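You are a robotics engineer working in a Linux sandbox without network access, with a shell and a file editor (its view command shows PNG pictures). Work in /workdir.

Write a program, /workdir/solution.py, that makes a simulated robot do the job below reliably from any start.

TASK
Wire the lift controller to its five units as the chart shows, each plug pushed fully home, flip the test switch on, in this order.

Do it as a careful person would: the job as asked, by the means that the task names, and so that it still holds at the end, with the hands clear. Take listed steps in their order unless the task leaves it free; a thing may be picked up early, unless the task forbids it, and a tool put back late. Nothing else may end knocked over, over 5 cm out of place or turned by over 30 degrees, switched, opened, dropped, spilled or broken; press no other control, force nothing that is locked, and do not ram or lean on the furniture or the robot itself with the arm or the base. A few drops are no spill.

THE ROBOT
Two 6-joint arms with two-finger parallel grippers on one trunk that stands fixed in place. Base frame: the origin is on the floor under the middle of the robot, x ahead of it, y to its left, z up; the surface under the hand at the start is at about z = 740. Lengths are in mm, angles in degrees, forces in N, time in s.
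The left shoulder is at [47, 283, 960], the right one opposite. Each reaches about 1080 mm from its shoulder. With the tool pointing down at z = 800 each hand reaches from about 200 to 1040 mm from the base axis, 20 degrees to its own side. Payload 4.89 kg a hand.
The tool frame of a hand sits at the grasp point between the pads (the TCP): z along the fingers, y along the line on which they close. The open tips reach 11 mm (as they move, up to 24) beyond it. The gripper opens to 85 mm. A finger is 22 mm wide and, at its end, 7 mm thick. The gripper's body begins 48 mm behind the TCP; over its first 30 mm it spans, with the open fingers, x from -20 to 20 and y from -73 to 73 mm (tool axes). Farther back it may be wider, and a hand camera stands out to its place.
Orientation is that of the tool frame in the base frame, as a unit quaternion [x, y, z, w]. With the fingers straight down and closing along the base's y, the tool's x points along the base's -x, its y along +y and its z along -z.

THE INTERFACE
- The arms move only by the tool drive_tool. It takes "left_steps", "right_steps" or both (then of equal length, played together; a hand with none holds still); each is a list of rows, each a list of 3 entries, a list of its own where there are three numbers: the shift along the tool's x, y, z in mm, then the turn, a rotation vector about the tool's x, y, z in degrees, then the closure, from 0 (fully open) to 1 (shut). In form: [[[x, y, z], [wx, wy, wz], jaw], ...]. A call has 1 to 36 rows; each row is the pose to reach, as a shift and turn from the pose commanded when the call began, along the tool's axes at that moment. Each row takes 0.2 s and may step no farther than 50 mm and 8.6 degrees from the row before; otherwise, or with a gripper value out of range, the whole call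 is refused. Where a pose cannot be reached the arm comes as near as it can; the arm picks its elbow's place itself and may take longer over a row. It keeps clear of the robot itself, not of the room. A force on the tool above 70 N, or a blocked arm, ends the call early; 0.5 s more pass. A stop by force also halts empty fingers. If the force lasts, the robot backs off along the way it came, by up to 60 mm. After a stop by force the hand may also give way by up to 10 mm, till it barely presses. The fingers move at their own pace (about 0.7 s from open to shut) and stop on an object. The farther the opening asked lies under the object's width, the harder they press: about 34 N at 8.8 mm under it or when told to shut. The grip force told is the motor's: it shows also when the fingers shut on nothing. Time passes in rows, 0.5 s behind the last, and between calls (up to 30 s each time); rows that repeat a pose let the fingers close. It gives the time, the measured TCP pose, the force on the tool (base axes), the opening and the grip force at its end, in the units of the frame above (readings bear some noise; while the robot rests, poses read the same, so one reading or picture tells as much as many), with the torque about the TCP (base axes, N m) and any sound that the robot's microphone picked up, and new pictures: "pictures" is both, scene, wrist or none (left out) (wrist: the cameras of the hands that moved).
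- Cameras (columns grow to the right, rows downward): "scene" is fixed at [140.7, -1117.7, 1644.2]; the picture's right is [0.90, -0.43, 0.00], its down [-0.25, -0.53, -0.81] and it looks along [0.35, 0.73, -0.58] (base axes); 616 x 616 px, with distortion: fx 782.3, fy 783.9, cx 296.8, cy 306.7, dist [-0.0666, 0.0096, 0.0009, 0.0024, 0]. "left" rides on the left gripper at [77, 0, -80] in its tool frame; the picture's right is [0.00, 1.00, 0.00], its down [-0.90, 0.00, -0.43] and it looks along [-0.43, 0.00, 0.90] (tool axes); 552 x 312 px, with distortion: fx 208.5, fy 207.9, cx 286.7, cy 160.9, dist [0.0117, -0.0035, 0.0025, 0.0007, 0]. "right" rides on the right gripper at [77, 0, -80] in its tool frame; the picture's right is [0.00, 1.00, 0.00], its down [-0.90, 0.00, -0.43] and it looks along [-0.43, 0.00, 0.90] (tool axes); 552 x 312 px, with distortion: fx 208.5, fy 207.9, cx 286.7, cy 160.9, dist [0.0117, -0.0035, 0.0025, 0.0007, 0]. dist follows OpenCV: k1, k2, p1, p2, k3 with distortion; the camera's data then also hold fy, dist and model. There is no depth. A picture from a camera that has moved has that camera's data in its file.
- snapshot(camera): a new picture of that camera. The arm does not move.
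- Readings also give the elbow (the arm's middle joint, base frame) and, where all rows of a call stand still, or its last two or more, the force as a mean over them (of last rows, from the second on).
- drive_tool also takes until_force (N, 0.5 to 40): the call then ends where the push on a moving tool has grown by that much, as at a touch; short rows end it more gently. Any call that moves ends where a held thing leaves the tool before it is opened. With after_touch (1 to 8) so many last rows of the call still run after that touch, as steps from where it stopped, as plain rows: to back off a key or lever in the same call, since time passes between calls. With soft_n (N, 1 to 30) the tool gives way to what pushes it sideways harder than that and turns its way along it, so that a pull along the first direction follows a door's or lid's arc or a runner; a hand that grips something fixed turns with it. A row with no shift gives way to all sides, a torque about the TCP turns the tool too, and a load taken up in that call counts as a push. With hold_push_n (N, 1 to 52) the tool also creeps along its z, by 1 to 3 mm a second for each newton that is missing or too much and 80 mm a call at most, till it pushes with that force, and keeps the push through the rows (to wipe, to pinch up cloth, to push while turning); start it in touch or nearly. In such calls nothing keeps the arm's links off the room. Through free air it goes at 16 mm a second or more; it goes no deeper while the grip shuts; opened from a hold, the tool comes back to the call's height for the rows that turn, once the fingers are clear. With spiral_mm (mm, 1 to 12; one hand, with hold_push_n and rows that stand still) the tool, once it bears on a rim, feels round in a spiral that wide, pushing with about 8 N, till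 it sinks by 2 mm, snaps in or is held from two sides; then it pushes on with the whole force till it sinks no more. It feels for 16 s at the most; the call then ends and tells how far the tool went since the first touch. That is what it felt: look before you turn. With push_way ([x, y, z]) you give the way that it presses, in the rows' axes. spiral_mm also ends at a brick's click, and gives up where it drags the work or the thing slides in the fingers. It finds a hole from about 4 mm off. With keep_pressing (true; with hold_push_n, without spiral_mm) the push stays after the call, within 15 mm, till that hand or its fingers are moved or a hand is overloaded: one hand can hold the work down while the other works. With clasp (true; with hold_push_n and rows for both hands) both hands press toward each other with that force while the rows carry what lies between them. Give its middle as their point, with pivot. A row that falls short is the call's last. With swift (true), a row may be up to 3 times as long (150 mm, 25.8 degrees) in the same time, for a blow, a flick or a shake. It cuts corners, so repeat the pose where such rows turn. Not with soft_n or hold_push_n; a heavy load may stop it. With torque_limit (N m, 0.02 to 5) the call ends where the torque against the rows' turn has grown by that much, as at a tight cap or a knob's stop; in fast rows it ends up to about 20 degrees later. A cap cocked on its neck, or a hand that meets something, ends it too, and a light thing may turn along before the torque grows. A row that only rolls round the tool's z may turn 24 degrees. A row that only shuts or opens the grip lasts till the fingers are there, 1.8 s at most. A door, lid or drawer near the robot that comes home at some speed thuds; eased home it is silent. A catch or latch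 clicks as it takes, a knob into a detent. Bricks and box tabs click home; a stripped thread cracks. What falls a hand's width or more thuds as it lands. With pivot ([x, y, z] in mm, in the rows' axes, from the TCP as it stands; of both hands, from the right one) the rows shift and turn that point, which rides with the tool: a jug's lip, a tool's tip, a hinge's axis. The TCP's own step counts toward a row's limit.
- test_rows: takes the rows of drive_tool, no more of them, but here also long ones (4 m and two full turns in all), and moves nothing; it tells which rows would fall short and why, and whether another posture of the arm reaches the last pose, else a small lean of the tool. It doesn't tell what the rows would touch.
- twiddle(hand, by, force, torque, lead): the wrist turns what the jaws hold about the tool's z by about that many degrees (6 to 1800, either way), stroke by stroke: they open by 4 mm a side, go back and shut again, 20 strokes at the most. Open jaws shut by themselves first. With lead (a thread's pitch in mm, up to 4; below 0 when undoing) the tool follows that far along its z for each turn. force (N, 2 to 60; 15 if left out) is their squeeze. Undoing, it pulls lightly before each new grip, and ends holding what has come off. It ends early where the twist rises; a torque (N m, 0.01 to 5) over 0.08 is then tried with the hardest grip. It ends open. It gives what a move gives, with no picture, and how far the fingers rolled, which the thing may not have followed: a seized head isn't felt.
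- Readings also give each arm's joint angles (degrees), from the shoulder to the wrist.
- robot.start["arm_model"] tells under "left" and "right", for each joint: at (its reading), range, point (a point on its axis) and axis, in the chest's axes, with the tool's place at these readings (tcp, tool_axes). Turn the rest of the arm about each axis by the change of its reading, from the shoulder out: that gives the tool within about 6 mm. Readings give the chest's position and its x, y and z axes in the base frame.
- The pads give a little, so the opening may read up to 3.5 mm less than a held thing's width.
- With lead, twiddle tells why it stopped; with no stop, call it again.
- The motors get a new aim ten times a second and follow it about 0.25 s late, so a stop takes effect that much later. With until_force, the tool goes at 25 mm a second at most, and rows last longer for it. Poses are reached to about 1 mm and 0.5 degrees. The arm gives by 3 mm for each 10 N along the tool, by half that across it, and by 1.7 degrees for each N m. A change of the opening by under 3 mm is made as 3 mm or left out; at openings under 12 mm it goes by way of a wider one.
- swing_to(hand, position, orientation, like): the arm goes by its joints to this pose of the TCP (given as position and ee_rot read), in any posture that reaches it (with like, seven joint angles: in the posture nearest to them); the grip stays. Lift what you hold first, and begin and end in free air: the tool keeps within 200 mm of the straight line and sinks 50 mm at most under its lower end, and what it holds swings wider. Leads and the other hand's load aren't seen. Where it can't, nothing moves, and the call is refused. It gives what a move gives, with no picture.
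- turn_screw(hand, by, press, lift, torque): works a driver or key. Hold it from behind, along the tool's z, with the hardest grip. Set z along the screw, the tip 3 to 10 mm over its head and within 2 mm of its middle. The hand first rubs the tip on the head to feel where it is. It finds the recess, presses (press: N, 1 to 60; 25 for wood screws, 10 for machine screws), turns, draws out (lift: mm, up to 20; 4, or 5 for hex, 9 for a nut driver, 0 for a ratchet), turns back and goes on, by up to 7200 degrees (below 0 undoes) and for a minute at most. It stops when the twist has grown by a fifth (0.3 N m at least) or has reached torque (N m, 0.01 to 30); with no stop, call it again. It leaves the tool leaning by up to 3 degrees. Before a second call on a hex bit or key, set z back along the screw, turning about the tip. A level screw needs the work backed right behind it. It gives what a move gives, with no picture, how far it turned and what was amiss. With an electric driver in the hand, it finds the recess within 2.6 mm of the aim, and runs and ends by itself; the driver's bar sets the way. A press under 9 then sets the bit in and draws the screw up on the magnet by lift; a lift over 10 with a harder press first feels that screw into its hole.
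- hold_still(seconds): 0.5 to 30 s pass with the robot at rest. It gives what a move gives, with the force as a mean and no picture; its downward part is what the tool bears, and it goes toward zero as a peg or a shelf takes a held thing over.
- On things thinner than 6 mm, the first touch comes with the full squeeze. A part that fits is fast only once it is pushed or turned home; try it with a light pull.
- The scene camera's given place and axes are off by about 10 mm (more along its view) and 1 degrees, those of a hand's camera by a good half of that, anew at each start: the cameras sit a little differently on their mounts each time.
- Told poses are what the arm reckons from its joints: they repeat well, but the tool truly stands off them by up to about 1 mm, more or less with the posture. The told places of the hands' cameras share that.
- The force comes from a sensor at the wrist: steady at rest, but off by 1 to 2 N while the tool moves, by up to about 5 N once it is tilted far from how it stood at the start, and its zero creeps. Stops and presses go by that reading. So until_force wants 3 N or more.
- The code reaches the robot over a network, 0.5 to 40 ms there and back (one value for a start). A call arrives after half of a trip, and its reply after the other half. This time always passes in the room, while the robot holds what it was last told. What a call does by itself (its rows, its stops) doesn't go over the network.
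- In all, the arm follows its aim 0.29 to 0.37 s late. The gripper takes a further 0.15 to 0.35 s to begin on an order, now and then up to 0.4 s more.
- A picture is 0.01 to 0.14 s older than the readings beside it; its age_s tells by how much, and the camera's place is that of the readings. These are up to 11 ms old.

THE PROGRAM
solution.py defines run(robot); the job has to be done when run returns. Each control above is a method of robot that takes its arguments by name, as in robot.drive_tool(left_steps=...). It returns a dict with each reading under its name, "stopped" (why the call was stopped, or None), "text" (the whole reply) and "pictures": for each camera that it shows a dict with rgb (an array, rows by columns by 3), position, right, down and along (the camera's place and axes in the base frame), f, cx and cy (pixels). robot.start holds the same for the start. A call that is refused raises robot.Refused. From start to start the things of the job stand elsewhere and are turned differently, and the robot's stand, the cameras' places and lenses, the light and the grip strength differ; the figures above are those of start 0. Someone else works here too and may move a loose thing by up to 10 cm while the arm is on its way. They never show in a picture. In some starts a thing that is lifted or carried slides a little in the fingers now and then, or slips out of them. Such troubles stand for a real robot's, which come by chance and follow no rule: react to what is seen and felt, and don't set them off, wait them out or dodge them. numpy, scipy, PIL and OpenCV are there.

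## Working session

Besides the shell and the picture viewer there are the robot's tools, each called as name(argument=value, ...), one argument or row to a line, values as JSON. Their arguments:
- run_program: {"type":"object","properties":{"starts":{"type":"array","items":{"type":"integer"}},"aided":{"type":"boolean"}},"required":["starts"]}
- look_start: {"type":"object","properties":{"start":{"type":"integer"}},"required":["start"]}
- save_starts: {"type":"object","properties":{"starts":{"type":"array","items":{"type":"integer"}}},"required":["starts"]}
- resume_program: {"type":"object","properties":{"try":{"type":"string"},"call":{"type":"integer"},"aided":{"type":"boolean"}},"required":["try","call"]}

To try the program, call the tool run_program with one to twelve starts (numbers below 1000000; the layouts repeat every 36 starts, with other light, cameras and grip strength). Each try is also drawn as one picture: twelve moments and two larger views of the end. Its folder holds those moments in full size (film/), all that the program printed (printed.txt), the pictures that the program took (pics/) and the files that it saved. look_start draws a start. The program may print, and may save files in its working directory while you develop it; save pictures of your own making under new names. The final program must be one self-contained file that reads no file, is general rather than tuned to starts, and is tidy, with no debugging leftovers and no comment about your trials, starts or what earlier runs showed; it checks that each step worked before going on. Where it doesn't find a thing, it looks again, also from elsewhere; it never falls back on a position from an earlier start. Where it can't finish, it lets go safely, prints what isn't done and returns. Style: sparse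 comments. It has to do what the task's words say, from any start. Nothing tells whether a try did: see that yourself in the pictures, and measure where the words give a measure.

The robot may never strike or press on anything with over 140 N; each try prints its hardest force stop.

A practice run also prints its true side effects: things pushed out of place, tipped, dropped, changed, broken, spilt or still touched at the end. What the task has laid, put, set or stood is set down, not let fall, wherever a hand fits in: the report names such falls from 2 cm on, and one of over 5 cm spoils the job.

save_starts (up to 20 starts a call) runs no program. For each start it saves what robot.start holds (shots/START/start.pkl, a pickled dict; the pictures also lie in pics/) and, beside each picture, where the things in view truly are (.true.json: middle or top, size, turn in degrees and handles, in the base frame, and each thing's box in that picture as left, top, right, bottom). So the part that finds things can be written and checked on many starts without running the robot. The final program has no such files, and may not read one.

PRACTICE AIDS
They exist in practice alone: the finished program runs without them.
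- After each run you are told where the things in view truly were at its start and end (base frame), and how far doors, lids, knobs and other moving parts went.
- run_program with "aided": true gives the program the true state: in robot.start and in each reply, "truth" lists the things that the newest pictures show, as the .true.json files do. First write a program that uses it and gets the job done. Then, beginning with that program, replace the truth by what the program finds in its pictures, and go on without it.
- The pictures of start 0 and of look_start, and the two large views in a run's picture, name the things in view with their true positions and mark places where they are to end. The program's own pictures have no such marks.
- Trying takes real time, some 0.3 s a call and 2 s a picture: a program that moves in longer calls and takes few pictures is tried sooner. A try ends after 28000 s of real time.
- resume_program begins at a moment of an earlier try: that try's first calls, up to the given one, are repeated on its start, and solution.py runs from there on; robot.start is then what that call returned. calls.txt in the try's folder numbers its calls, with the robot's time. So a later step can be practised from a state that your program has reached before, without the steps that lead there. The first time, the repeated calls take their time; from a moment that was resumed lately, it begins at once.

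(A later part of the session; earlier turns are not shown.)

```bash
cd /workdir && sed -n 1,420p src/70_job.py
```

```text
# ---------------------------------------------------------------- the job

TRAVEL_Z = TABLE_Z + 115.0
CARRY_Z = SOCKET_Z + 52.0
ARM_GIVE = 0.27
HARDEST_PUSH = 44.0
VIEWPOINTS = ((0, -145), (0, -145), (70, -105), (-70, -105), (0, -185), (160, -145), (-160, -145))


class End:
    """A lead's end that has still to go into a socket: its plug if that shows, its place, and the other end's."""

    def __init__(self, socket, plug, point, far):
        self.socket, self.plug, self.point, self.far = socket, plug, point, far


class Job:
    def __init__(self, robot):
        self.rig = Rig(robot)
        self.sockets, self.switched = [], False
        self.station = self.panel = self.planner = self.wood = self.layout = None
        self.lying = []
        self.rest = {s: np.zeros(3) for s in SIDES}

    # ---- getting to know the bench

    def look_from(self, poses):
        self.rig.move({s: [p] for s, p in poses.items()}, settle=1)
        return [self.rig.view(s) for s in poses]

    def find_row(self):
        """The rough plane of the sockets, the middle of their row, and the views that showed them."""
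        for x, y in ((600, 0), (540, 0), (600, 130), (600, -130)):
            views = self.look_from({"left": Pose([x, y + 220, TABLE_Z + 140], 0, 40),
                                    "right": Pose([x, y - 250, TABLE_Z + 140], 0, 40)})
            rows = [row for row in (rough_row(rough_sockets(v)) for v in views) if row is not None]
            if rows and np.ptp(np.vstack(rows)[:, 1]) > 560:
                centre = np.mean([row.mean(0) for row in rows], axis=0)
                panel = Panel(np.vstack([row - row.mean(0) + centre for row in rows]))
                alongs = panel.along(np.vstack(rows))
                return panel, (alongs.min() + alongs.max()) / 2, views
        raise Failed("the row of sockets was not found")

    def find_station(self):
        panel, middle, views = self.find_row()
        for shift in (0, 45, -45):
            for depth, along, height, yaw, pitch in ((-110, 275, 110, -45, 25), (-68, 265, 85, 0, 10),
                                                     (-68, 75, 85, 0, 10), (-110, 95, 110, 45, 25)):
                views += self.look_from({s: Pose(panel.at(depth, middle + shift + along - back, TABLE_Z + height),
                                                 panel.yaw + yaw, pitch) for s, back in zip(SIDES, (0, 370))})
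                if len(views) in (4, 10):
                    panel = in_focus(views[2:], panel)
            points, mounts = survey_sockets(views, panel)
            dbg("sockets", points)  # DEV
            if len(points) == 10:
                self.rig.mounts, self.panel = mounts, Panel(points)
                above = self.look_from(self.survey_poses(self.panel.along(points).mean()))
                self.wood = {v.side: wood_colour(v, self.panel) for v in above}
                self.station = Station(points, views, self.wood)
                self.panel = self.station.panel
                if self.station.units:
                    return
        raise Failed("the controller and its five units were not made out")

    def find_wiring(self):
        for side, depth, along, height, pitch in (("right", -25, -40, 270, 62), ("right", -45, -90, 290, 58),
                                                  ("right", -25, 10, 260, 66), ("left", -45, -10, 290, 60),
                                                  ("right", -90, -40, 300, 62)):
            self.make_way(side, [self.station.middle + along])
            pose = Pose(self.panel.at(depth, self.station.middle + along, TABLE_Z + height), self.panel.yaw, pitch)
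            chart = read_chart(self.look_from({side: pose})[0], self.wood[side])
            dbg("chart", chart)  # DEV
            if chart:
                for number, (colour, name) in enumerate(chart):
                    self.sockets += [Socket(f"port {number + 1}", colour, self.station.ports[number]),
                                     Socket(name, colour, self.station.units[name])]
                self.planner = Planner(self.rig, self.station, self.sockets)
                keep("setup", points=[s.point for s in self.sockets], mounts=self.rig.mounts, wood=self.wood, station=vars(self.station)["boxes"])  # DEV
                return
        raise Failed("the chart could not be read")

    # ---- moving and looking

    def survey_poses(self, middle, depth=-145):
        return {s: Pose(self.panel.at(depth, middle + offset, TABLE_Z + 274), self.panel.yaw, -5)
                for s, offset in zip(SIDES, (220, -220))}

    def make_way(self, side, alongs):
        """Take the other hand well clear of the places along the row where this one will work."""
        other, sign = ("right", -1) if side == "left" else ("left", 1)
        edge = max(sign * a for a in alongs) + 340
        if sign * self.panel.along(self.rig.pose(other).position) < edge:
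            self.rig.move({other: [Pose(self.panel.at(-230, sign * max(edge, 250), TABLE_Z + 290), self.panel.yaw)]})

    def travel(self, side, goal, floor=TRAVEL_Z, **options):
        route = self.planner.route(self.rig.pose(side), goal, self.rig.gap(side), floor)
        return self.rig.move({side: route}, **options)

    def sight(self, side):
        return Sight(self.rig.view(side), self.wood[side], self.station, self.planner.seated_boxes())

    def survey(self, shift, depth):
        poses = self.survey_poses(self.station.middle + shift, depth)
        for side in sorted(SIDES, key=lambda s: self.rig.pose(s).position[2]):
            if np.linalg.norm(self.rig.pose(side).position - poses[side].position) > 5:
                self.rig.asked_gap[side] = WORK_GAP
                self.travel(side, poses[side], settle=1)
        middle = self.station.middle
        self.layout = Layout([self.sight(s) for s in SIDES], self.panel, (-400, 140), (middle - 680, middle + 680))
        self.lying = []
        for colour in LEAD_COLOURS:
            loose = len(self.open_sockets(colour))
            self.lying += self.layout.plugs(colour)[:loose] if loose else []
        dbg("survey", *[f"\n      {p.colour} {p.middle} {bearing(p.axis):.0f} s={p.score:.2f}" for p in self.lying])  # DEV
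        keep("survey", lying=[vars(p) for p in self.lying], filled=[s.filled for s in self.sockets])  # DEV

    def close_up(self, side, point):
        depth, along = self.panel.depth(point), self.panel.along(point)
        return Layout([self.sight(side)], self.panel, (depth - 120, depth + 120), (along - 120, along + 120))

    def open_sockets(self, colour):
        """The sockets that a lead still has to go into, from left to right."""
        return sorted((s for s in self.sockets if s.colour == colour and not s.filled),
                      key=lambda s: -self.panel.along(s.point))

    # ---- choosing what to do next

    def loose_ends(self, colour):
        sockets, layout = self.open_sockets(colour), self.layout
        ends = [(p, p.at(TAIL)) for p in self.lying if p.colour == colour]
        anchor = self.planner.anchor(colour)
        root = None if anchor is None else anchor - 50 * self.panel.way
        if len(ends) < len(sockets) and not layout.masks[colour].any():
            return []
        while len(ends) < len(sockets):
            start = ends[0][1] if ends else root if root is not None else layout.longest_piece(colour)
            ends.append((None, layout.trace(colour, start)[-1]))
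        ends.sort(key=lambda e: -self.panel.along(e[1]))
        return [End(s, plug, point, ends[1 - k][1] if root is None else root)
                for k, (s, (plug, point)) in enumerate(zip(sockets, ends))]

    def choose(self):
        """Ends that lie near the units come first, then those that draw their leads away from the table's edge."""
        ends = [e for c in LEAD_COLOURS if self.open_sockets(c) for e in self.loose_ends(c)]
        options = []
        for end in ends:
            socket = end.socket
            grasp = end.plug and self.planner.plug_grasp(self.layout, end.plug, socket, self.lying)
            depth = self.panel.depth(end.point)
            slack = np.linalg.norm(end.point - end.far) - np.linalg.norm(socket.point - end.far)
            cost = -depth / 150 + 0.6 * socket.failures + np.clip(slack - 40, 0, 150) / 70
            cost += grasp.cost + socket.blocked if grasp else 1.0 if depth > -70 else 3.0
            if grasp and grasp.firm:
                ahead = [e.point - socket.point for e in ends if e is not end]
                cost += 3 * any(abs(v @ self.panel.left) < 85 and v @ self.panel.way > -115 for v in ahead)
            options.append((cost, end, grasp))
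            dbg("  option", socket.name, socket.colour, cost, grasp and f"{grasp.side} firm={grasp.firm} {grasp.cost:.2f} {grasp.pose.angles()} {grasp.gap}")  # DEV
        for _, end, grasp in sorted(options, key=lambda o: o[0]):
            if not grasp or end.socket.blocked:
                path = self.layout.trace(end.socket.colour, end.point, end.far)
                grasp = self.planner.tow(self.layout, end.socket.colour, path, self.lying) or grasp
            if grasp:
                return end, grasp
        return None

    # ---- handling

    def pull(self, side):
        """The force that things put on a hand."""
        return self.rig.force(side) - self.rest[side]

    def hover(self, side, pose, gap):
        self.rig.asked_gap[side] = gap
        self.travel(side, pose.shifted(45 * UP), settle=1)
        if np.linalg.norm(self.pull(side)) < 3:
            self.rest[side] = self.rig.force(side)

    def lower(self, side, pose):
        """Go down to a pose by feel; gives how far above it something stopped the hand."""
        if not (self.rig.move({side: [pose.shifted(8 * UP)]}, stride=5, until_force=5)
                and self.rig.move({side: [pose]}, stride=2, until_force=4)):
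            self.rig.move({side: [pose.shifted(max(self.rig.pose(side).position[2] - pose.position[2] + 0.5, 0) * UP)]})
        return self.rig.pose(side).position[2] - pose.position[2]

    def give_way(self, side):
        """Follow a cord that pulls at the hand until it is slack."""
        for _ in range(6):
            pull = self.pull(side) * [1, 1, 0]
            goal = self.rig.pose(side).shifted(14 * unit(pull))
            if np.linalg.norm(pull) < 2.5 or self.planner.clearance(goal, hand_outline(self.rig.gap(side))) < 3:
                return
            dbg("! giving way", pull)  # DEV
            self.rig.move({side: [goal]}, stride=7, settle=1)

    def let_go(self, side, gap=WORK_GAP, lift=48):
        """Open the fingers and rise by feel, since a taut cord clings to them."""
        self.rig.grip(side, gap)
        top = self.rig.pose(side).position[2] + lift
        for _ in range(6):
            here = self.rig.pose(side)
            risen = self.rig.move({side: [here.shifted((top - here.position[2]) * UP)]}, stride=16, settle=1, until_force=6)
            if risen and np.linalg.norm(self.pull(side)) < 2.5:
                return
            self.give_way(side)
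            top = min(top + 30, TABLE_Z + 250)

    def haul(self, side, route):
        """Take a held lead through poses, for as long as it follows with a moderate pull."""
        steps = steps_through([self.rig.pose(side)] + route, 20)
        for _ in range(5):
            if self.rig.move({side: steps}, stride=21, settle=1, until_force=7):
                return True
            dbg("! tension", self.pull(side))  # DEV
            if np.linalg.norm(self.pull(side)) > 8 or self.rig.gap(side) < 1:
                break
            here = self.rig.pose(side)
            nearest = np.argmin([np.linalg.norm(p.position - here.position) + abs(p.yaw - here.yaw) for p in steps])
            steps = steps[min(nearest + 1, len(steps) - 1):]
        return False

    def set_down(self, side, height, gap):
        here = self.rig.pose(side)
        self.lower(side, here.shifted((height - here.position[2]) * UP))
        self.let_go(side, gap, lift=110)

    def tow(self, colour, grasp):
        """Take a lead by its cord, and draw it up and over to where its plug will lie in the open."""
        side, pose, goal = grasp.side, grasp.pose, grasp.goal
        self.make_way(side, self.panel.along([pose.position, goal.position]))
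        for _ in range(2):
            self.hover(side, pose, grasp.gap)
            offsets, across = np.arange(-22, 22.1, 0.5), heading(pose.yaw + 90)
            strip = grid(pose.world([0, 0, FINGER_TIP - CORD_RADIUS]), heading(pose.yaw), across, np.arange(-8, 9, 2), offsets)
            sight = self.sight(side)
            profile = ndimage.uniform_filter1d(sight.view.sample(strip, sight.shares[colour]).mean(0), 9)
            offset = offsets[np.argmax(profile - np.abs(offsets) / 80)]
            dbg("tow", colour, pose.position, pose.angles(), "->", goal.position, goal.angles(), profile.max(), offset)  # DEV
            pose = pose.shifted(offset * across)
            if profile.max() < 0.3 or self.planner.clearance(pose, hand_outline(grasp.gap)) < 2:
                return
            if abs(offset) < 5:
                break
        if self.lower(side, pose) > 2.5 or not 2 < self.rig.grip(side, 0) < 6:
            dbg("  no cord", self.rig.gap(side))  # DEV
            self.let_go(side, grasp.gap, lift=80)
            return
        high = (CARRY_Z - TABLE_Z - FINGER_TIP) * UP
        route = [pose.shifted(20 * UP), pose.toward(goal, 0.25).shifted(high), pose.toward(goal, 0.8).shifted(high),
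                 goal.shifted(25 * UP)]
        if min(self.planner.clearance(p, hand_outline(6)) for p in steps_through(route, 10)) < 3:
            route = self.planner.route(pose, route[-1], 6, CARRY_Z)
        if not self.haul(side, route):
            self.give_way(side)
        self.set_down(side, goal.position[2] + 4, grasp.gap)

    def take(self, socket, plug, grasp):
        """Look closely and close the fingers on a plug: its Hold (None on failure) and the grasp used."""
        side = grasp.side
        for _ in range(3):
            self.hover(side, grasp.pose, grasp.gap)
            layout = self.close_up(side, plug.middle)
            near = sorted(layout.plugs(plug.colour, 0.55), key=lambda p: np.linalg.norm(p.middle - plug.middle))
            dbg("close-up", [(p.middle, round(bearing(p.axis)), round(p.score, 2)) for p in near])  # DEV
            if not near or np.linalg.norm(near[0].middle - plug.middle) > 25:
                return None, grasp
            others = [p for p in self.lying if p.colour != plug.colour]
            plug, before = near[0], grasp.pose
            keep("closeup", plug=vars(plug))  # DEV
            grasp = self.planner.plug_grasp(layout, plug, socket, others, (side,))
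            if grasp is None:
                return None, None
            if np.linalg.norm(grasp.pose.position - before.position) < 12 and abs(grasp.pose.yaw - before.yaw) < 15:
                break
        self.rig.asked_gap[side] = grasp.gap
        self.rig.move({side: [grasp.pose.shifted(30 * UP)]}, stride=16, settle=2)
        short = self.lower(side, grasp.pose)
        pose = self.rig.pose(side)
        hold = Hold(pose.local(plug.middle), pose.pitch)
        dbg("lowered", short, hold.middle, hold.bite(), pose.angles())  # DEV
        if short < 7:
            self.rig.grip(side, 0)
        dbg("gripped", self.rig.gap(side), self.rig.reading[side + "_grasp_force"])  # DEV
        if not self.holding(side):
            self.let_go(side, grasp.gap, lift=80)
            return None, grasp
        return hold, grasp

    def holding(self, side):
        return 2 * PLUG_RADIUS - 2.5 < self.rig.gap(side) < 2 * PLUG_RADIUS + 1.2

    def slip(self, side, colour, hold):
        """How far ahead of its Hold a plug shows in the fingers, or None."""
        pose = self.rig.pose(side)
        ahead = barrel_end(self.rig.view(side), self.wood[side], Plug(colour, pose.world(hold.middle), pose.axes @ hold.axis))
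        dbg("in hand", ahead)  # DEV
        keep("inspect", side=side, colour=colour, prior=dict(vars(hold)), ahead=ahead, pose=vars(pose))  # DEV
        return ahead

    def carry(self, side, goal):
        """Bring a held plug to a pose, out of the units' way; False if it is held back or lost."""
        here = self.rig.pose(side)
        out = here.shifted(max(CARRY_Z - here.position[2], 0) * UP
                           - beyond(self.panel.depth(here.position), -999, -70) * self.panel.way)
        first = [here.shifted(15 * UP)] if here.position[2] < SOCKET_Z else []
        arrived = self.haul(side, first + [out] + self.planner.route(out, goal, 2 * PLUG_RADIUS, CARRY_Z))
        dbg("carried", arrived, self.rig.gap(side), self.pull(side))  # DEV
        return arrived and self.holding(side)

    def lay_down(self, side, colour, hold, far):
        if not self.holding(side):
            self.let_go(side)
            return
        pose = self.planner.clear_spot(self.layout, colour, side, hold, self.rig.pose(side).world(hold.middle), far)
        dbg("lay down", pose.position, pose.angles())  # DEV
        self.make_way(side, [self.panel.along(pose.position)])
        if not self.carry(side, pose.shifted(25 * UP)):
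            self.give_way(side)
        self.set_down(side, pose.position[2], WORK_GAP)

    # ---- at the sockets

    def press(self, side, socket, hold, limit):
        """Push straight on until the plug snaps in or resists with `limit`, then ease off; gives the pin's depth."""
        way, snaps = self.panel.way, self.rig.heard("snap")
        trace = []  # DEV
        for _ in range(14):
            push = -self.pull(side) @ way
            depth = TIP + (self.rig.pose(side).world(hold.middle) - socket.point) @ way
            trace.append(f"{depth:.1f}:{push:.0f}")  # DEV
            if self.rig.heard("snap") > snaps or push > limit or depth > PIN + 4:
                break
            self.rig.nudge(side, np.clip((limit + 2 - push) * ARM_GIVE, 1, 4 if push < 3 else 2) * way, rows=2, hold=1)
        dbg("pressed", socket.name, *trace, self.pull(side))  # DEV
        self.rig.nudge(side, -max(push - 3, 0) * ARM_GIVE * way, rows=2)
        return depth

    def push_in(self, side, socket, hold):
        """Push a held plug home, feeling for the hole if its pin meets the face; True if it snapped in."""
        way, snaps = self.panel.way, self.rig.heard("snap")
        front = hold.pose(socket.point - (TIP + 3) * way, self.panel.yaw)
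        self.rig.move({side: [front.shifted(-8 * way + 6 * UP), front]}, stride=12, settle=1, until_force=7)
        if self.press(side, socket, hold, 15) < 1.8 and self.rig.heard("snap") == snaps:
            self.rig.move({side: [front]}, settle=1)
            if self.rig.nudge(side, np.zeros(3), hold=2, hold_push_n=14, spiral_mm=6,
                              push_way=[float(v) for v in way @ self.rig.pose(side).axes]):
                self.rig.nudge(side, -7 * way, rows=2)
                self.rig.move({side: [front]}, settle=1)
            dbg("! spiral", self.rig.pose(side).position - front.position)  # DEV
        if self.rig.heard("snap") == snaps:
            self.press(side, socket, hold, HARDEST_PUSH)
        return self.rig.heard("snap") > snaps

    def look_at(self, side, socket):
        """Note whether a socket's plug is home, partly in, or not there."""
        plug = Plug(socket.colour, socket.point - COLLAR * self.panel.way, self.panel.way)
        ahead = barrel_end(self.rig.view(side), self.wood[side], plug)
        dbg("seated?", socket.name, ahead)  # DEV
        socket.filled = ahead is not None and -2.5 < ahead < 4
        socket.short_by = -ahead if ahead is not None and -PIN + 1 < ahead <= -2.5 else None

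    def inspect(self, sockets):
        for socket in sorted(sockets, key=lambda s: self.panel.along(s.point)):
            side, hold = self.planner.at_socket(socket)
            self.make_way(side, [self.panel.along(socket.point)])
            self.hover(side, hold.pose(socket.point - COLLAR * self.panel.way, self.panel.yaw).shifted(5 * UP), WORK_GAP)
            self.look_at(side, socket)
            socket.inspected = True

    def finish(self, side, socket, hold, snapped, far):
        """Let go of a plug that is in its socket; take back one that is not."""
        if not snapped and self.holding(side):
            self.look_at(side, socket)
            if not socket.filled and (socket.short_by is None or socket.failures % 2):
                socket.short_by = None
                self.rig.move({side: [self.rig.pose(side).shifted(-25 * self.panel.way)]}, stride=8)
                self.lay_down(side, socket.colour, hold, far)
                return
        self.let_go(side)
        self.look_at(side, socket)

    def plug_in(self, end, grasp):
        side, socket, colour = grasp.side, end.socket, end.socket.colour
        self.make_way(side, self.panel.along([end.plug.middle, socket.point]))
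        hold, grasp = self.take(socket, end.plug, grasp)
        socket.blocked, socket.inspected = hold is None, False
        if hold is None:
            return
        stand = socket.point - (TIP + 25) * self.panel.way + 36 * UP
        self.slip(side, colour, hold)  # DEV
        if grasp.firm and hold.bite() > 1.5 and self.carry(side, hold.pose(stand, self.panel.yaw)):
            ahead = self.slip(side, colour, hold)
            if ahead is not None and abs(ahead) < 3.5:
                hold.middle += ahead * hold.axis
                self.finish(side, socket, hold, self.push_in(side, socket, hold), end.far)
                return
        self.lay_down(side, colour, hold, end.far)

    def press_home(self, socket):
        """Take a plug that stands partly in its socket and push it the rest of the way."""
        side, hold = self.planner.at_socket(socket)
        pose = hold.pose(socket.point - (COLLAR + socket.short_by) * self.panel.way, self.panel.yaw)
        self.make_way(side, [self.panel.along(socket.point)])
        self.hover(side, pose, WORK_GAP)
        snaps = self.rig.heard("snap")
        if self.lower(side, pose) < 3 and self.rig.grip(side, 0) and self.holding(side):
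            self.press(side, socket, hold, HARDEST_PUSH)
        other = next(s for s in self.sockets if s.colour == socket.colour and s is not socket)
        self.finish(side, socket, hold, self.rig.heard("snap") > snaps, other.point)

    def advance(self, idle):
        """One step of the wiring; `idle` counts the steps since a plug last went in."""
        socket = next((s for s in self.sockets if s.short_by), None)
        if socket:
            dbg("=== doing", socket.name, socket.colour, "press home")  # DEV
            self.press_home(socket)
        else:
            self.survey(*VIEWPOINTS[idle % len(VIEWPOINTS)])
            choice = self.choose()
            if choice is None:
                dbg("=== doing nothing")  # DEV
```

```bash
cd /workdir && sed -n 420,520p src/70_job.py && cat src/45_knob.py && cat src/10_view.py
```

```text
                dbg("=== doing nothing")  # DEV
                return
            end, grasp = choice
            socket = end.socket
            dbg("=== doing", socket.name, socket.colour, grasp.side, "tow" if grasp.goal else "plug")  # DEV
            if end.plug is None and socket.failures and not socket.inspected:
                self.inspect(self.open_sockets(socket.colour))
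            elif grasp.goal:
                self.tow(socket.colour, grasp)
                socket.blocked = False
            else:
                self.plug_in(end, grasp)
        socket.failures += not socket.filled

    def wire(self):
        idle, pops = 0, 0
        for _ in range(80):
            filled = sum(s.filled for s in self.sockets)
            self.advance(idle)
            idle = 0 if sum(s.filled for s in self.sockets) > filled else idle + 1
            if self.rig.heard("pop") > pops or all(s.filled for s in self.sockets):
                pops = self.rig.heard("pop")
                dbg("=== doing inspection")  # DEV
                self.inspect([s for s in self.sockets if s.filled])
            if all(s.filled for s in self.sockets):
                return
            if idle > 25:
                break
            if DEV.clock > 1000: break  # DEV
        raise Failed("some plugs could not be brought home")

    # ---- the test switch

    def switch_on(self):
        pivot = self.panel.at(50, self.station.middle - 75, BOX_TOP + 25)
        off, on = self.panel.yaw + 45, self.panel.yaw - 45
        side = min(SIDES, key=lambda s: self.planner.arm_cost(s, [Pose(pivot, off), Pose(pivot, on)]))
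        self.make_way(side, [self.panel.along(pivot)])
        self.rig.asked_gap[side], angle = 32, off
        for height in (35, 35, 50, 28, 60):
            self.travel(side, Pose(pivot + height * UP, angle), settle=1)
            found = find_pointer(self.rig.view(side), self.wood[side], self.panel, pivot)
            if found is None:
                continue
            pivot, angle = found[0], self.panel.yaw + found[1]
            if abs(angle - on) < 15:
                self.switched = True
                return
            self.rig.move({side: [Pose(pivot + 25 * UP, angle)]})
            self.lower(side, Pose(pivot + 8 * UP, angle))
            if 6 < self.rig.grip(side, 0) < 16:
                turns = np.linspace(0, angle - on + 3, 13)[1:]
                self.rig.drive({side: [(np.zeros(3), [0, 0, t]) for t in turns]}, torque_limit=0.6)
                dbg("turned", self.rig.pose(side).angles(), self.rig.reading[side + "_torque"])  # DEV
                angle = on
            self.let_go(side, 32)
        raise Failed("the test switch was not seen to be on")

    def stand_clear(self):
        """Put down whatever a hand holds, and take both hands away."""
        if self.planner is None:
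            return
        poses = self.survey_poses(self.station.middle, -200)
        for side in sorted(SIDES, key=lambda s: self.rig.pose(s).position[2]):
            if self.rig.asked_gap[side] == 0:
                self.set_down(side, TABLE_Z + FINGER_TIP + 2, WORK_GAP)
            self.travel(side, poses[side])

    def report(self):
        if not self.sockets:
            print("Not done: the wiring.")
        for socket in self.sockets:
            if not socket.filled:
                print(f"Not done: the {socket.colour} plug in {socket.name}.")
        print("All five leads are in and the test switch is on." if self.switched else "Not done: the test switch.")


def run(robot):
    robot = DEV(robot)  # DEV
    job = Job(robot)
    try:
        job.find_station()
        job.find_wiring()
        job.wire()
        job.switch_on()
    except (Failed, robot.Refused) as error:
        print("Stopped:", error)
    job.stand_clear()
    job.report()
    dbg("END", [s.name for s in job.sockets if not s.filled], job.switched)  # DEV
    for s in SIDES: job.rig.view(s)  # DEV
def find_pointer(view, wood, panel, near):
    """Pivot and bearing of the test switch, from the white line on its red bar; None if it does not show."""
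    step = 0.5
    points = grid(near, panel.way, panel.left, np.arange(-50, 50, step), np.arange(-50, 50, step))
    red = view.sample(points, lead_shares(view.rgb, wood)["red"])
    ahead, left = np.mgrid[-48:49, -48:49] * step
    best = (0.55, None)
    for angle in range(-180, 180, 3):
        c, s = np.cos(np.radians(angle)), np.sin(np.radians(angle))
        out, off = ahead * c + left * s, np.abs(left * c - ahead * s)
        line = (np.abs(out - 12) < 6.5) & (off < 1.0)
        zones = [(np.abs(out - 12) < 6.5) & (np.abs(off - 3.5) < 0.6), (np.abs(out + 6) < 9) & (off < 3),
                 (np.abs(out - 21.3) < 0.7) & (off < 3)]
        kernel = sum(z / z.sum() for z in zones) / len(zones) - line / line.sum()
        score = cv2.filter2D(red, -1, kernel.astype(np.float32), borderType=cv2.BORDER_CONSTANT)
        cell = np.unravel_index(np.argmax(score), score.shape)
        if score[cell] > best[0]:
            best = (score[cell], (points[cell], float(angle)))
    dbg("pointer", best)  # DEV
    return best[1]


# ---------------------------------------------------------------- pictures

class View:
    """One picture of a hand camera, with the camera's pose corrected for its mount."""

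    def __init__(self, side, picture, mount=None):
        self.side = side
        self.rgb = np.asarray(picture["rgb"])[:, :, :3].astype(np.float32)
        self.told_position = np.array(picture["position"], float)
        self.told_axes = np.array([picture[k] for k in ("right", "down", "along")], float).T
        self.focal = np.array([picture["f"], picture.get("fy", picture["f"])], float)
        self.centre = np.array([picture["cx"], picture["cy"]], float)
        self.dist = np.array(picture.get("dist", np.zeros(5)), float)
        self.set_mount(np.zeros(6) if mount is None else mount)

    def set_mount(self, mount):
        self.position = self.told_position + self.told_axes @ mount[:3]
        self.axes = self.told_axes @ Rotation.from_rotvec(mount[3:], degrees=True).as_matrix()

    def project(self, points):
        q = (np.asarray(points, float) - self.position) @ self.axes
        depth = np.maximum(q[..., 2], 1e-3)
        x, y = np.clip(q[..., 0] / depth, -2, 2), np.clip(q[..., 1] / depth, -2, 2)
        k1, k2, p1, p2, k3 = self.dist
        r2 = x * x + y * y
        radial = np.clip(1 + r2 * (k1 + r2 * (k2 + r2 * k3)), 0.8, 1.2)
        u = x * radial + 2 * p1 * x * y + p2 * (r2 + 2 * x * x)
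        v = y * radial + p1 * (r2 + 2 * y * y) + 2 * p2 * x * y
        pixels = np.stack([u, v], -1) * self.focal + self.centre
        return np.where(q[..., 2:] > 5, pixels, -1000.0)

    def rays(self, pixels):
        pixels = np.asarray(pixels, float)
        matrix = np.array([[self.focal[0], 0, self.centre[0]], [0, self.focal[1], self.centre[1]], [0, 0, 1]])
        flat = cv2.undistortPoints(pixels.reshape(-1, 1, 2), matrix, self.dist).reshape(pixels.shape)
        return np.concatenate([flat, np.ones(flat.shape[:-1] + (1,))], -1) @ self.axes.T

    def on_plane(self, pixels, point, normal=UP):
        rays = self.rays(pixels)
        reach = (np.asarray(point, float) - self.position) @ normal / (rays @ normal)
        return self.position + rays * reach[..., None]

    def sample(self, points, image=None):
        """The picture (or an image of its size) at a 2-D array of points in space; 0 outside."""
        pixels = self.project(points).astype(np.float32)
        return cv2.remap(self.rgb if image is None else image, pixels, None, cv2.INTER_LINEAR)


def grid(origin, down, across, rows, cols):
    """Points of a plane: origin + rows * down + cols * across."""
    return (np.asarray(origin, float) + np.asarray(rows, float)[:, None, None] * down
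            + np.asarray(cols, float)[None, :, None] * across)
```

```bash
cd /workdir && cat src/40_leads.py
```

```text
# ---------------------------------------------------------------- plugs and cords

# A plug along its axis, from the middle of its coloured barrel toward the pin.
PLUG_RADIUS = 7.5
CORD_RADIUS = 2.4
TAIL, BARREL, COLLAR, TIP = -20.5, 10.7, 21.7, 31.7
PIN = TIP - COLLAR
LYING_Z = TABLE_Z + PLUG_RADIUS


class Plug:
    def __init__(self, colour, middle, axis, score=1.0):
        self.colour, self.score = colour, score
        self.middle, self.axis = np.array(middle, float), unit(np.array(axis, float))

    def at(self, along):
        return self.middle + np.multiply.outer(along, self.axis)


def draw_plug(view, middle, axis, corner, size):
    """How much of each pixel of a window the coloured part of a plug covers."""
    fine = 4
    side = unit(np.cross(UP, axis))
    turns = np.linspace(0, 2 * np.pi, 24, endpoint=False)[:, None]
    circle = np.cos(turns) * side + np.sin(turns) * np.cross(axis, side)
    parts = [(TAIL - 12, CORD_RADIUS, TAIL, CORD_RADIUS, 1), (TAIL, 2.9, -BARREL, 4.6, 1),
             (-BARREL, PLUG_RADIUS, BARREL, PLUG_RADIUS, 1)]
    ahead = (view.position - middle) @ axis
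    if ahead > BARREL:
        parts.append((BARREL, PLUG_RADIUS - 0.3, COLLAR, PLUG_RADIUS - 0.3, 0))
    rims = np.array([[middle + s * axis + r * circle for s, r in (p[:2], p[2:4])] for p in parts])
    pixels = ((view.project(rims) - corner + 0.5) * fine - 0.5) * 16
    canvas = np.zeros((size[1] * fine, size[0] * fine), np.uint8)
    for part, outline in zip(parts, pixels):
        hull = cv2.convexHull(np.round(outline.reshape(-1, 2)).astype(np.int32))
        cv2.fillConvexPoly(canvas, hull, 255 * part[4], cv2.LINE_8, 4)
    return cv2.GaussianBlur(cv2.resize(canvas, tuple(size), interpolation=cv2.INTER_AREA) / 255.0, (0, 0), 0.7)


def fit_plug(sights, colour, pose_of, spread, starts=None):
    """Fit pose_of(x) -> (middle, axis) to pictures; x is 0 give or take `spread`. Gives x and the overlap."""
    spread = np.array(spread, float)
    middle, axis = pose_of(0 * spread)
    windows = []
    for sight in sights:
        view = sight.view
        pad = 21 * view.focal[0] / np.linalg.norm(middle - view.position)
        ends = view.project([middle + TAIL * axis, middle + COLLAR * axis])
        low = np.maximum(np.floor(ends.min(0) - pad), 0).astype(int)
        high = np.minimum(np.ceil(ends.max(0) + pad), view.rgb.shape[1::-1]).astype(int)
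        if (high - low).min() < 8:
            continue
        window = np.s_[low[1]:high[1], low[0]:high[0]]
        foreign = np.max([s[window] for c, s in sight.shares.items() if c != colour], axis=0)
        weight = (1 - cv2.dilate(foreign, np.ones((3, 3), np.uint8))) * ~sight.hidden[window]
        windows.append((view, low, high - low, sight.shares[colour][window], weight))
    if not windows:
        return 0 * spread, 0.0

    def near(x):
        masks = []
        for view, low, size, _, weight in windows:
            middle, axis = pose_of(x)
            reach = 12.5 * view.focal[0] / np.linalg.norm(middle - view.position)
            a, b = view.project([middle + (TAIL + 5) * axis, middle + BARREL * axis]) - low
            pixels = np.stack(np.meshgrid(np.arange(size[0]), np.arange(size[1])), -1) - a
            t = np.clip(pixels @ (b - a) / max((b - a) @ (b - a), 1e-6), 0, 1)
            masks.append(weight * (np.linalg.norm(pixels - t[..., None] * (b - a), axis=-1) < reach))
        return masks

    def errors(x, masks, blur):
        out = [x / spread * 0.5]
        for (view, low, size, seen, _), mask in zip(windows, masks):
            miss = (draw_plug(view, *pose_of(x), low, size) - seen) * mask
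            out.append((cv2.GaussianBlur(miss, (0, 0), blur) if blur else miss).ravel())
        return np.concatenate(out)

    def overlap(x):
        both = either = 0.0
        for (view, low, size, seen, _), mask in zip(windows, near(x)):
            drawn = draw_plug(view, *pose_of(x), low, size)
            both += (np.minimum(drawn, seen) * mask).sum()
            either += (np.maximum(drawn, seen) * mask).sum()
        return both / max(either, 20.0)

    x = max(np.array(starts, float), key=overlap) if starts is not None else 0 * spread
    probes = np.diag(np.minimum(spread / 8, 1.0))
    for blur in (2.0, 2.0, 1.0, 1.0, 0, 0, 0):
        masks = near(x)
        slope = np.array([(errors(x + h, masks, blur) - errors(x - h, masks, blur)) / (2 * h.sum()) for h in probes]).T
        x = x - np.clip(np.linalg.lstsq(slope, errors(x, masks, blur), rcond=None)[0], -spread, spread)
    return x, overlap(x)


def barrel_end(view, wood, plug):
    """How far ahead of its expected place a plug's coloured barrel meets the collar; None if that does not show."""
    step = 0.2
    facing = view.position - plug.middle
    facing = unit(facing - plug.axis * (facing @ plug.axis))
    turns = np.radians([-36, -18, 0, 18, 36])[:, None]
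    skin = PLUG_RADIUS * (np.cos(turns) * facing + np.sin(turns) * np.cross(plug.axis, facing))
    marks = np.arange(-16, 14, step)
    white = wood * np.exp([NEUTRAL[0], 0, NEUTRAL[1]])
    rgb = view.sample(plug.at(BARREL + marks)[:, None] + skin).mean(1) / white
    own = np.exp(np.insert(np.array(LEAD_COLOURS[plug.colour]) - NEUTRAL, 1, 0))
    amount = rgb @ unit(own - own.mean())
    share = amount / (rgb.mean(1) + 0.1)
    fall = -ndimage.gaussian_filter1d(amount, 0.6 / step, order=1)
    before, after = (ndimage.uniform_filter1d(share, 25, origin=o) for o in (12, -12))
    fall *= (before > 0.22) & (after < 0.62 * before) & (np.abs(marks + 1) < 12)
    return float(marks[np.argmax(fall)]) if fall.max() > 0 else None


class Sight:
    """A view with its pixels sorted into lead colours, bare table, and hidden."""

    def __init__(self, view, wood, station, seated=()):
        self.view = view
        rgb = cv2.GaussianBlur(view.rgb, (0, 0), 0.55)
        self.hidden = station.hidden(view, seated)
        self.shares = {c: s * ~self.hidden for c, s in lead_shares(rgb, wood).items()}
        tint = chroma(rgb, wood)
        woody = (np.linalg.norm(tint, axis=2) < 0.2) & (rgb[..., 0] > 0.35 * wood[0])
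        self.bare = (woody & ~self.hidden).astype(np.float32)
        self.metal = np.clip(1.6 - np.linalg.norm(tint - NEUTRAL, axis=2) / 0.19, 0, 1).astype(np.float32)

    def lying_plugs(self, colour, points):
        """Plugs of a colour on the table, within a grid of points 2 mm apart."""
        own = self.view.sample(points, self.shares[colour])
        disc = cv2.getStructuringElement(cv2.MORPH_ELLIPSE, (7, 7)).astype(np.float32)
        blobs = peaks(cv2.filter2D(own, -1, disc / disc.sum()), 0.48, 9)[:8]
        if not blobs:
            return []
        foreign = np.max([s for c, s in self.shares.items() if c != colour], axis=0)
        layers = np.dstack([self.shares[colour], foreign, self.metal])
        zones = [[(s, t) for s in along for t in across] for along, across in (
            ((-8, -4, 0, 4, 8), (-5, 0, 5)), ((-14, -18, -23, -28, -33), (0,)), ((17, 20, 25), (-4, 0, 4)),
            ((-20, -25, -30), (-8, 8)), ((-6, 0, 6), (-12, 12)))]
        cuts = np.cumsum([len(z) for z in zones])[:-1]
        spots = np.concatenate(zones).astype(float)
        axes = np.array([heading(a) for a in range(0, 360, 8)])
        shape = spots[None, :, :1] * axes[:, None] + spots[None, :, 1:] * np.cross(UP, axes)[:, None]
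        shifts = np.array([(a, b, 0.0) for a in range(-6, 7, 2) for b in range(-6, 7, 2)])
        found = []
        for r, c in blobs:
            seen = self.view.sample((points[r, c] + shifts[:, None, None] + shape).reshape(-1, len(spots), 3), layers)
            barrel, tail, collar, neck, flank = np.split(seen, cuts, axis=1)
            filled = [np.minimum(z[..., 0] + 0.6 * z[..., 1], 1).mean(1) for z in (barrel, tail)]
            score = (filled[0] + 0.4 * filled[1] + 0.4 * collar[:, :6, 2].mean(1) - 0.8 * collar[..., 0].reshape(-1, 3, 3).max(2).mean(1)
                     - 0.4 * neck[..., 0].mean(1) - 0.4 * flank[..., 0].mean(1))
            k = int(np.argmax(score))
            if score[k] > 0.85 and barrel[k, :, 0].mean() > 0.5:
                found.append(Plug(colour, points[r, c] + shifts[k // len(axes)], axes[k % len(axes)], score[k]))
        return found

    def refine(self, plug, others=()):
        """A lying plug's pose, fitted to this picture and any others."""
        def pose_of(x):
            return plug.middle + [x[0], x[1], 0], heading(bearing(plug.axis) + x[2])
        x, overlap = fit_plug([self, *others], plug.colour, pose_of, (5, 5, 15))
        return Plug(plug.colour, *pose_of(x), score=overlap)


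class Layout:
    """The table from above, put together from one or more sights."""
    STEP = 2.0

    def __init__(self, sights, panel, depths, alongs):
        self.sights, self.panel = sights, panel
        self.depths, self.alongs = np.arange(*depths, self.STEP), np.arange(*alongs, self.STEP)
        self.points = grid(panel.at(0, 0, TABLE_Z + 4), panel.way, panel.left, self.depths, self.alongs)
        self.bare = np.max([s.view.sample(self.points, s.bare) for s in sights], axis=0) > 0.5
        self.table = self.table_top()
        self.shares = {c: np.max([s.view.sample(self.points, s.shares[c]) for s in sights], axis=0) * self.table
                       for c in LEAD_COLOURS}
        self.masks = {c: self.without_specks(s > 0.35) for c, s in self.shares.items()}
        self.distances = {}

    def table_top(self):
        """The outline round the large stretches of wood, and a little more."""
        labels, _ = ndimage.label(cv2.erode(self.bare.astype(np.uint8), np.ones((5, 5), np.uint8)))
        sizes = np.bincount(labels.ravel())
        cells = np.argwhere((labels > 0) & (sizes[labels] > 0.15 * sizes[1:].max(initial=0)))
        mask = np.zeros(labels.shape, np.uint8)
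        if len(cells):
            cv2.fillConvexPoly(mask, cv2.convexHull(cells[:, ::-1].astype(np.int32)), 1)
        return cv2.dilate(mask, np.ones((13, 13), np.uint8)) > 0

    @staticmethod
    def without_specks(mask):
        labels, _ = ndimage.label(mask, np.ones((3, 3)))
        return mask & (np.bincount(labels.ravel())[labels] >= 8)

    def cells(self, points):
        return np.stack([(self.panel.depth(points) - self.depths[0]) / self.STEP,
                         (self.panel.along(points) - self.alongs[0]) / self.STEP])

    def value(self, image, points):
        return ndimage.map_coordinates(image.astype(np.float32, copy=False), self.cells(np.asarray(points)),
                                       order=1, mode="nearest")

    def room(self, colour, points):
        """Distance of points from the leads of other colours."""
        if colour not in self.distances:
            foreign = np.any([m for c, m in self.masks.items() if c != colour], axis=0)
            cells = cv2.distanceTransform((~foreign).astype(np.uint8), cv2.DIST_L2, 5)
            self.distances[colour] = cells.clip(0, 100) * self.STEP
        return self.value(self.distances[colour], points)

    def plugs(self, colour, floor=0.68):
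        """The lying plugs of a colour, best first."""
        found = []
        for sight in self.sights:
            for plug in sight.lying_plugs(colour, self.points + (LYING_Z - TABLE_Z - 4) * UP):
                slant = unit(sight.view.position - plug.middle)[2]
                if self.value(self.table, plug.middle[None])[0] > 0.5:
                    found.append((plug.score + 0.5 * slant, plug, sight))
        kept = []
        for _, plug, sight in sorted(found, key=lambda f: -f[0]):
            if all(np.linalg.norm(plug.middle - k.middle) > 14 for k in kept):
                likeness, plug = plug.score, sight.refine(plug)
                plug.score *= likeness
                if plug.score > floor and all(np.linalg.norm(plug.middle - k.middle) > 12 for k in kept):
                    kept.append(plug)
        return sorted(kept, key=lambda p: -p.score)

    def longest_piece(self, colour):
        """A point on the largest visible piece of a lead."""
        labels, _ = ndimage.label(self.masks[colour], np.ones((3, 3)))
        return self.points[labels == np.argmax(np.bincount(labels.ravel())[1:]) + 1][0]

    def trace(self, colour, start, goal=None):
        """The cord's course from a point on it to `goal`, else to its farthest visible end: points 5 mm apart."""
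        own = self.shares[colour] * self.masks[colour]
        near = cv2.dilate(self.masks[colour].astype(np.uint8), np.ones((9, 9), np.uint8)) > 0
        covered = np.any([m for c, m in self.masks.items() if c != colour], axis=0)
        cost = np.where(covered, 4.0, np.where(self.bare, 25.0, 9.0))
        cost = np.minimum(cost, 1 / np.maximum(cv2.GaussianBlur(own, (0, 0), 0.8), 1e-3))
        usable = near | ~self.bare | covered
        ends = [start] if goal is None else [start, goal]
        ends = [tuple(np.clip(np.round(self.cells(e)).astype(int), 0, np.array(own.shape) - 1)) for e in ends]
        for r, c in ends:
            usable[max(r - 15, 0):r + 16, max(c - 15, 0):c + 16] = True
        usable &= ndimage.distance_transform_edt(~near) < 45
        for end in ends:
            usable[end] = True
        rows, cols = np.nonzero(usable)
        index = np.full((own.shape[0] + 2, own.shape[1] + 2), -1)
        index[rows + 1, cols + 1] = np.arange(len(rows))
        links = []
        for dr, dc in ((0, 1), (1, 0), (1, 1), (1, -1)):
            other = index[rows + 1 + dr, cols + 1 + dc]
            a, b = np.nonzero(other >= 0)[0], other[other >= 0]
            links.append((a, b, np.hypot(dr, dc) * (cost[rows[a], cols[a]] + cost[rows[b], cols[b]]) / 2))
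        a, b, weight = (np.concatenate(v) for v in zip(*links))
        nodes = [index[r + 1, c + 1] for r, c in ends]
        graph = coo_matrix((weight, (a, b)), shape=(len(rows), len(rows))).tocsr()
        far, before = dijkstra(graph, directed=False, indices=nodes[0], return_predecessors=True)
        node = nodes[-1]
        if goal is None or not np.isfinite(far[node]):
            node = int(np.argmax(np.where((own[rows, cols] > 0.5) & (far < 900), far, -1)))
        path = [node]
        while before[path[-1]] >= 0:
            path.append(before[path[-1]])
        path = self.points[rows[path[::-1]], cols[path[::-1]]]
        return evenly(ndimage.gaussian_filter1d(path, 2.0, axis=0, mode="nearest"), 5.0)


def evenly(path, step):
    run = np.concatenate([[0], np.cumsum(np.linalg.norm(np.diff(path, axis=0), axis=1))])
    marks = np.arange(0, run[-1] + 1e-6, step)
    return np.stack([np.interp(marks, run, path[:, k]) for k in range(3)], 1)
```

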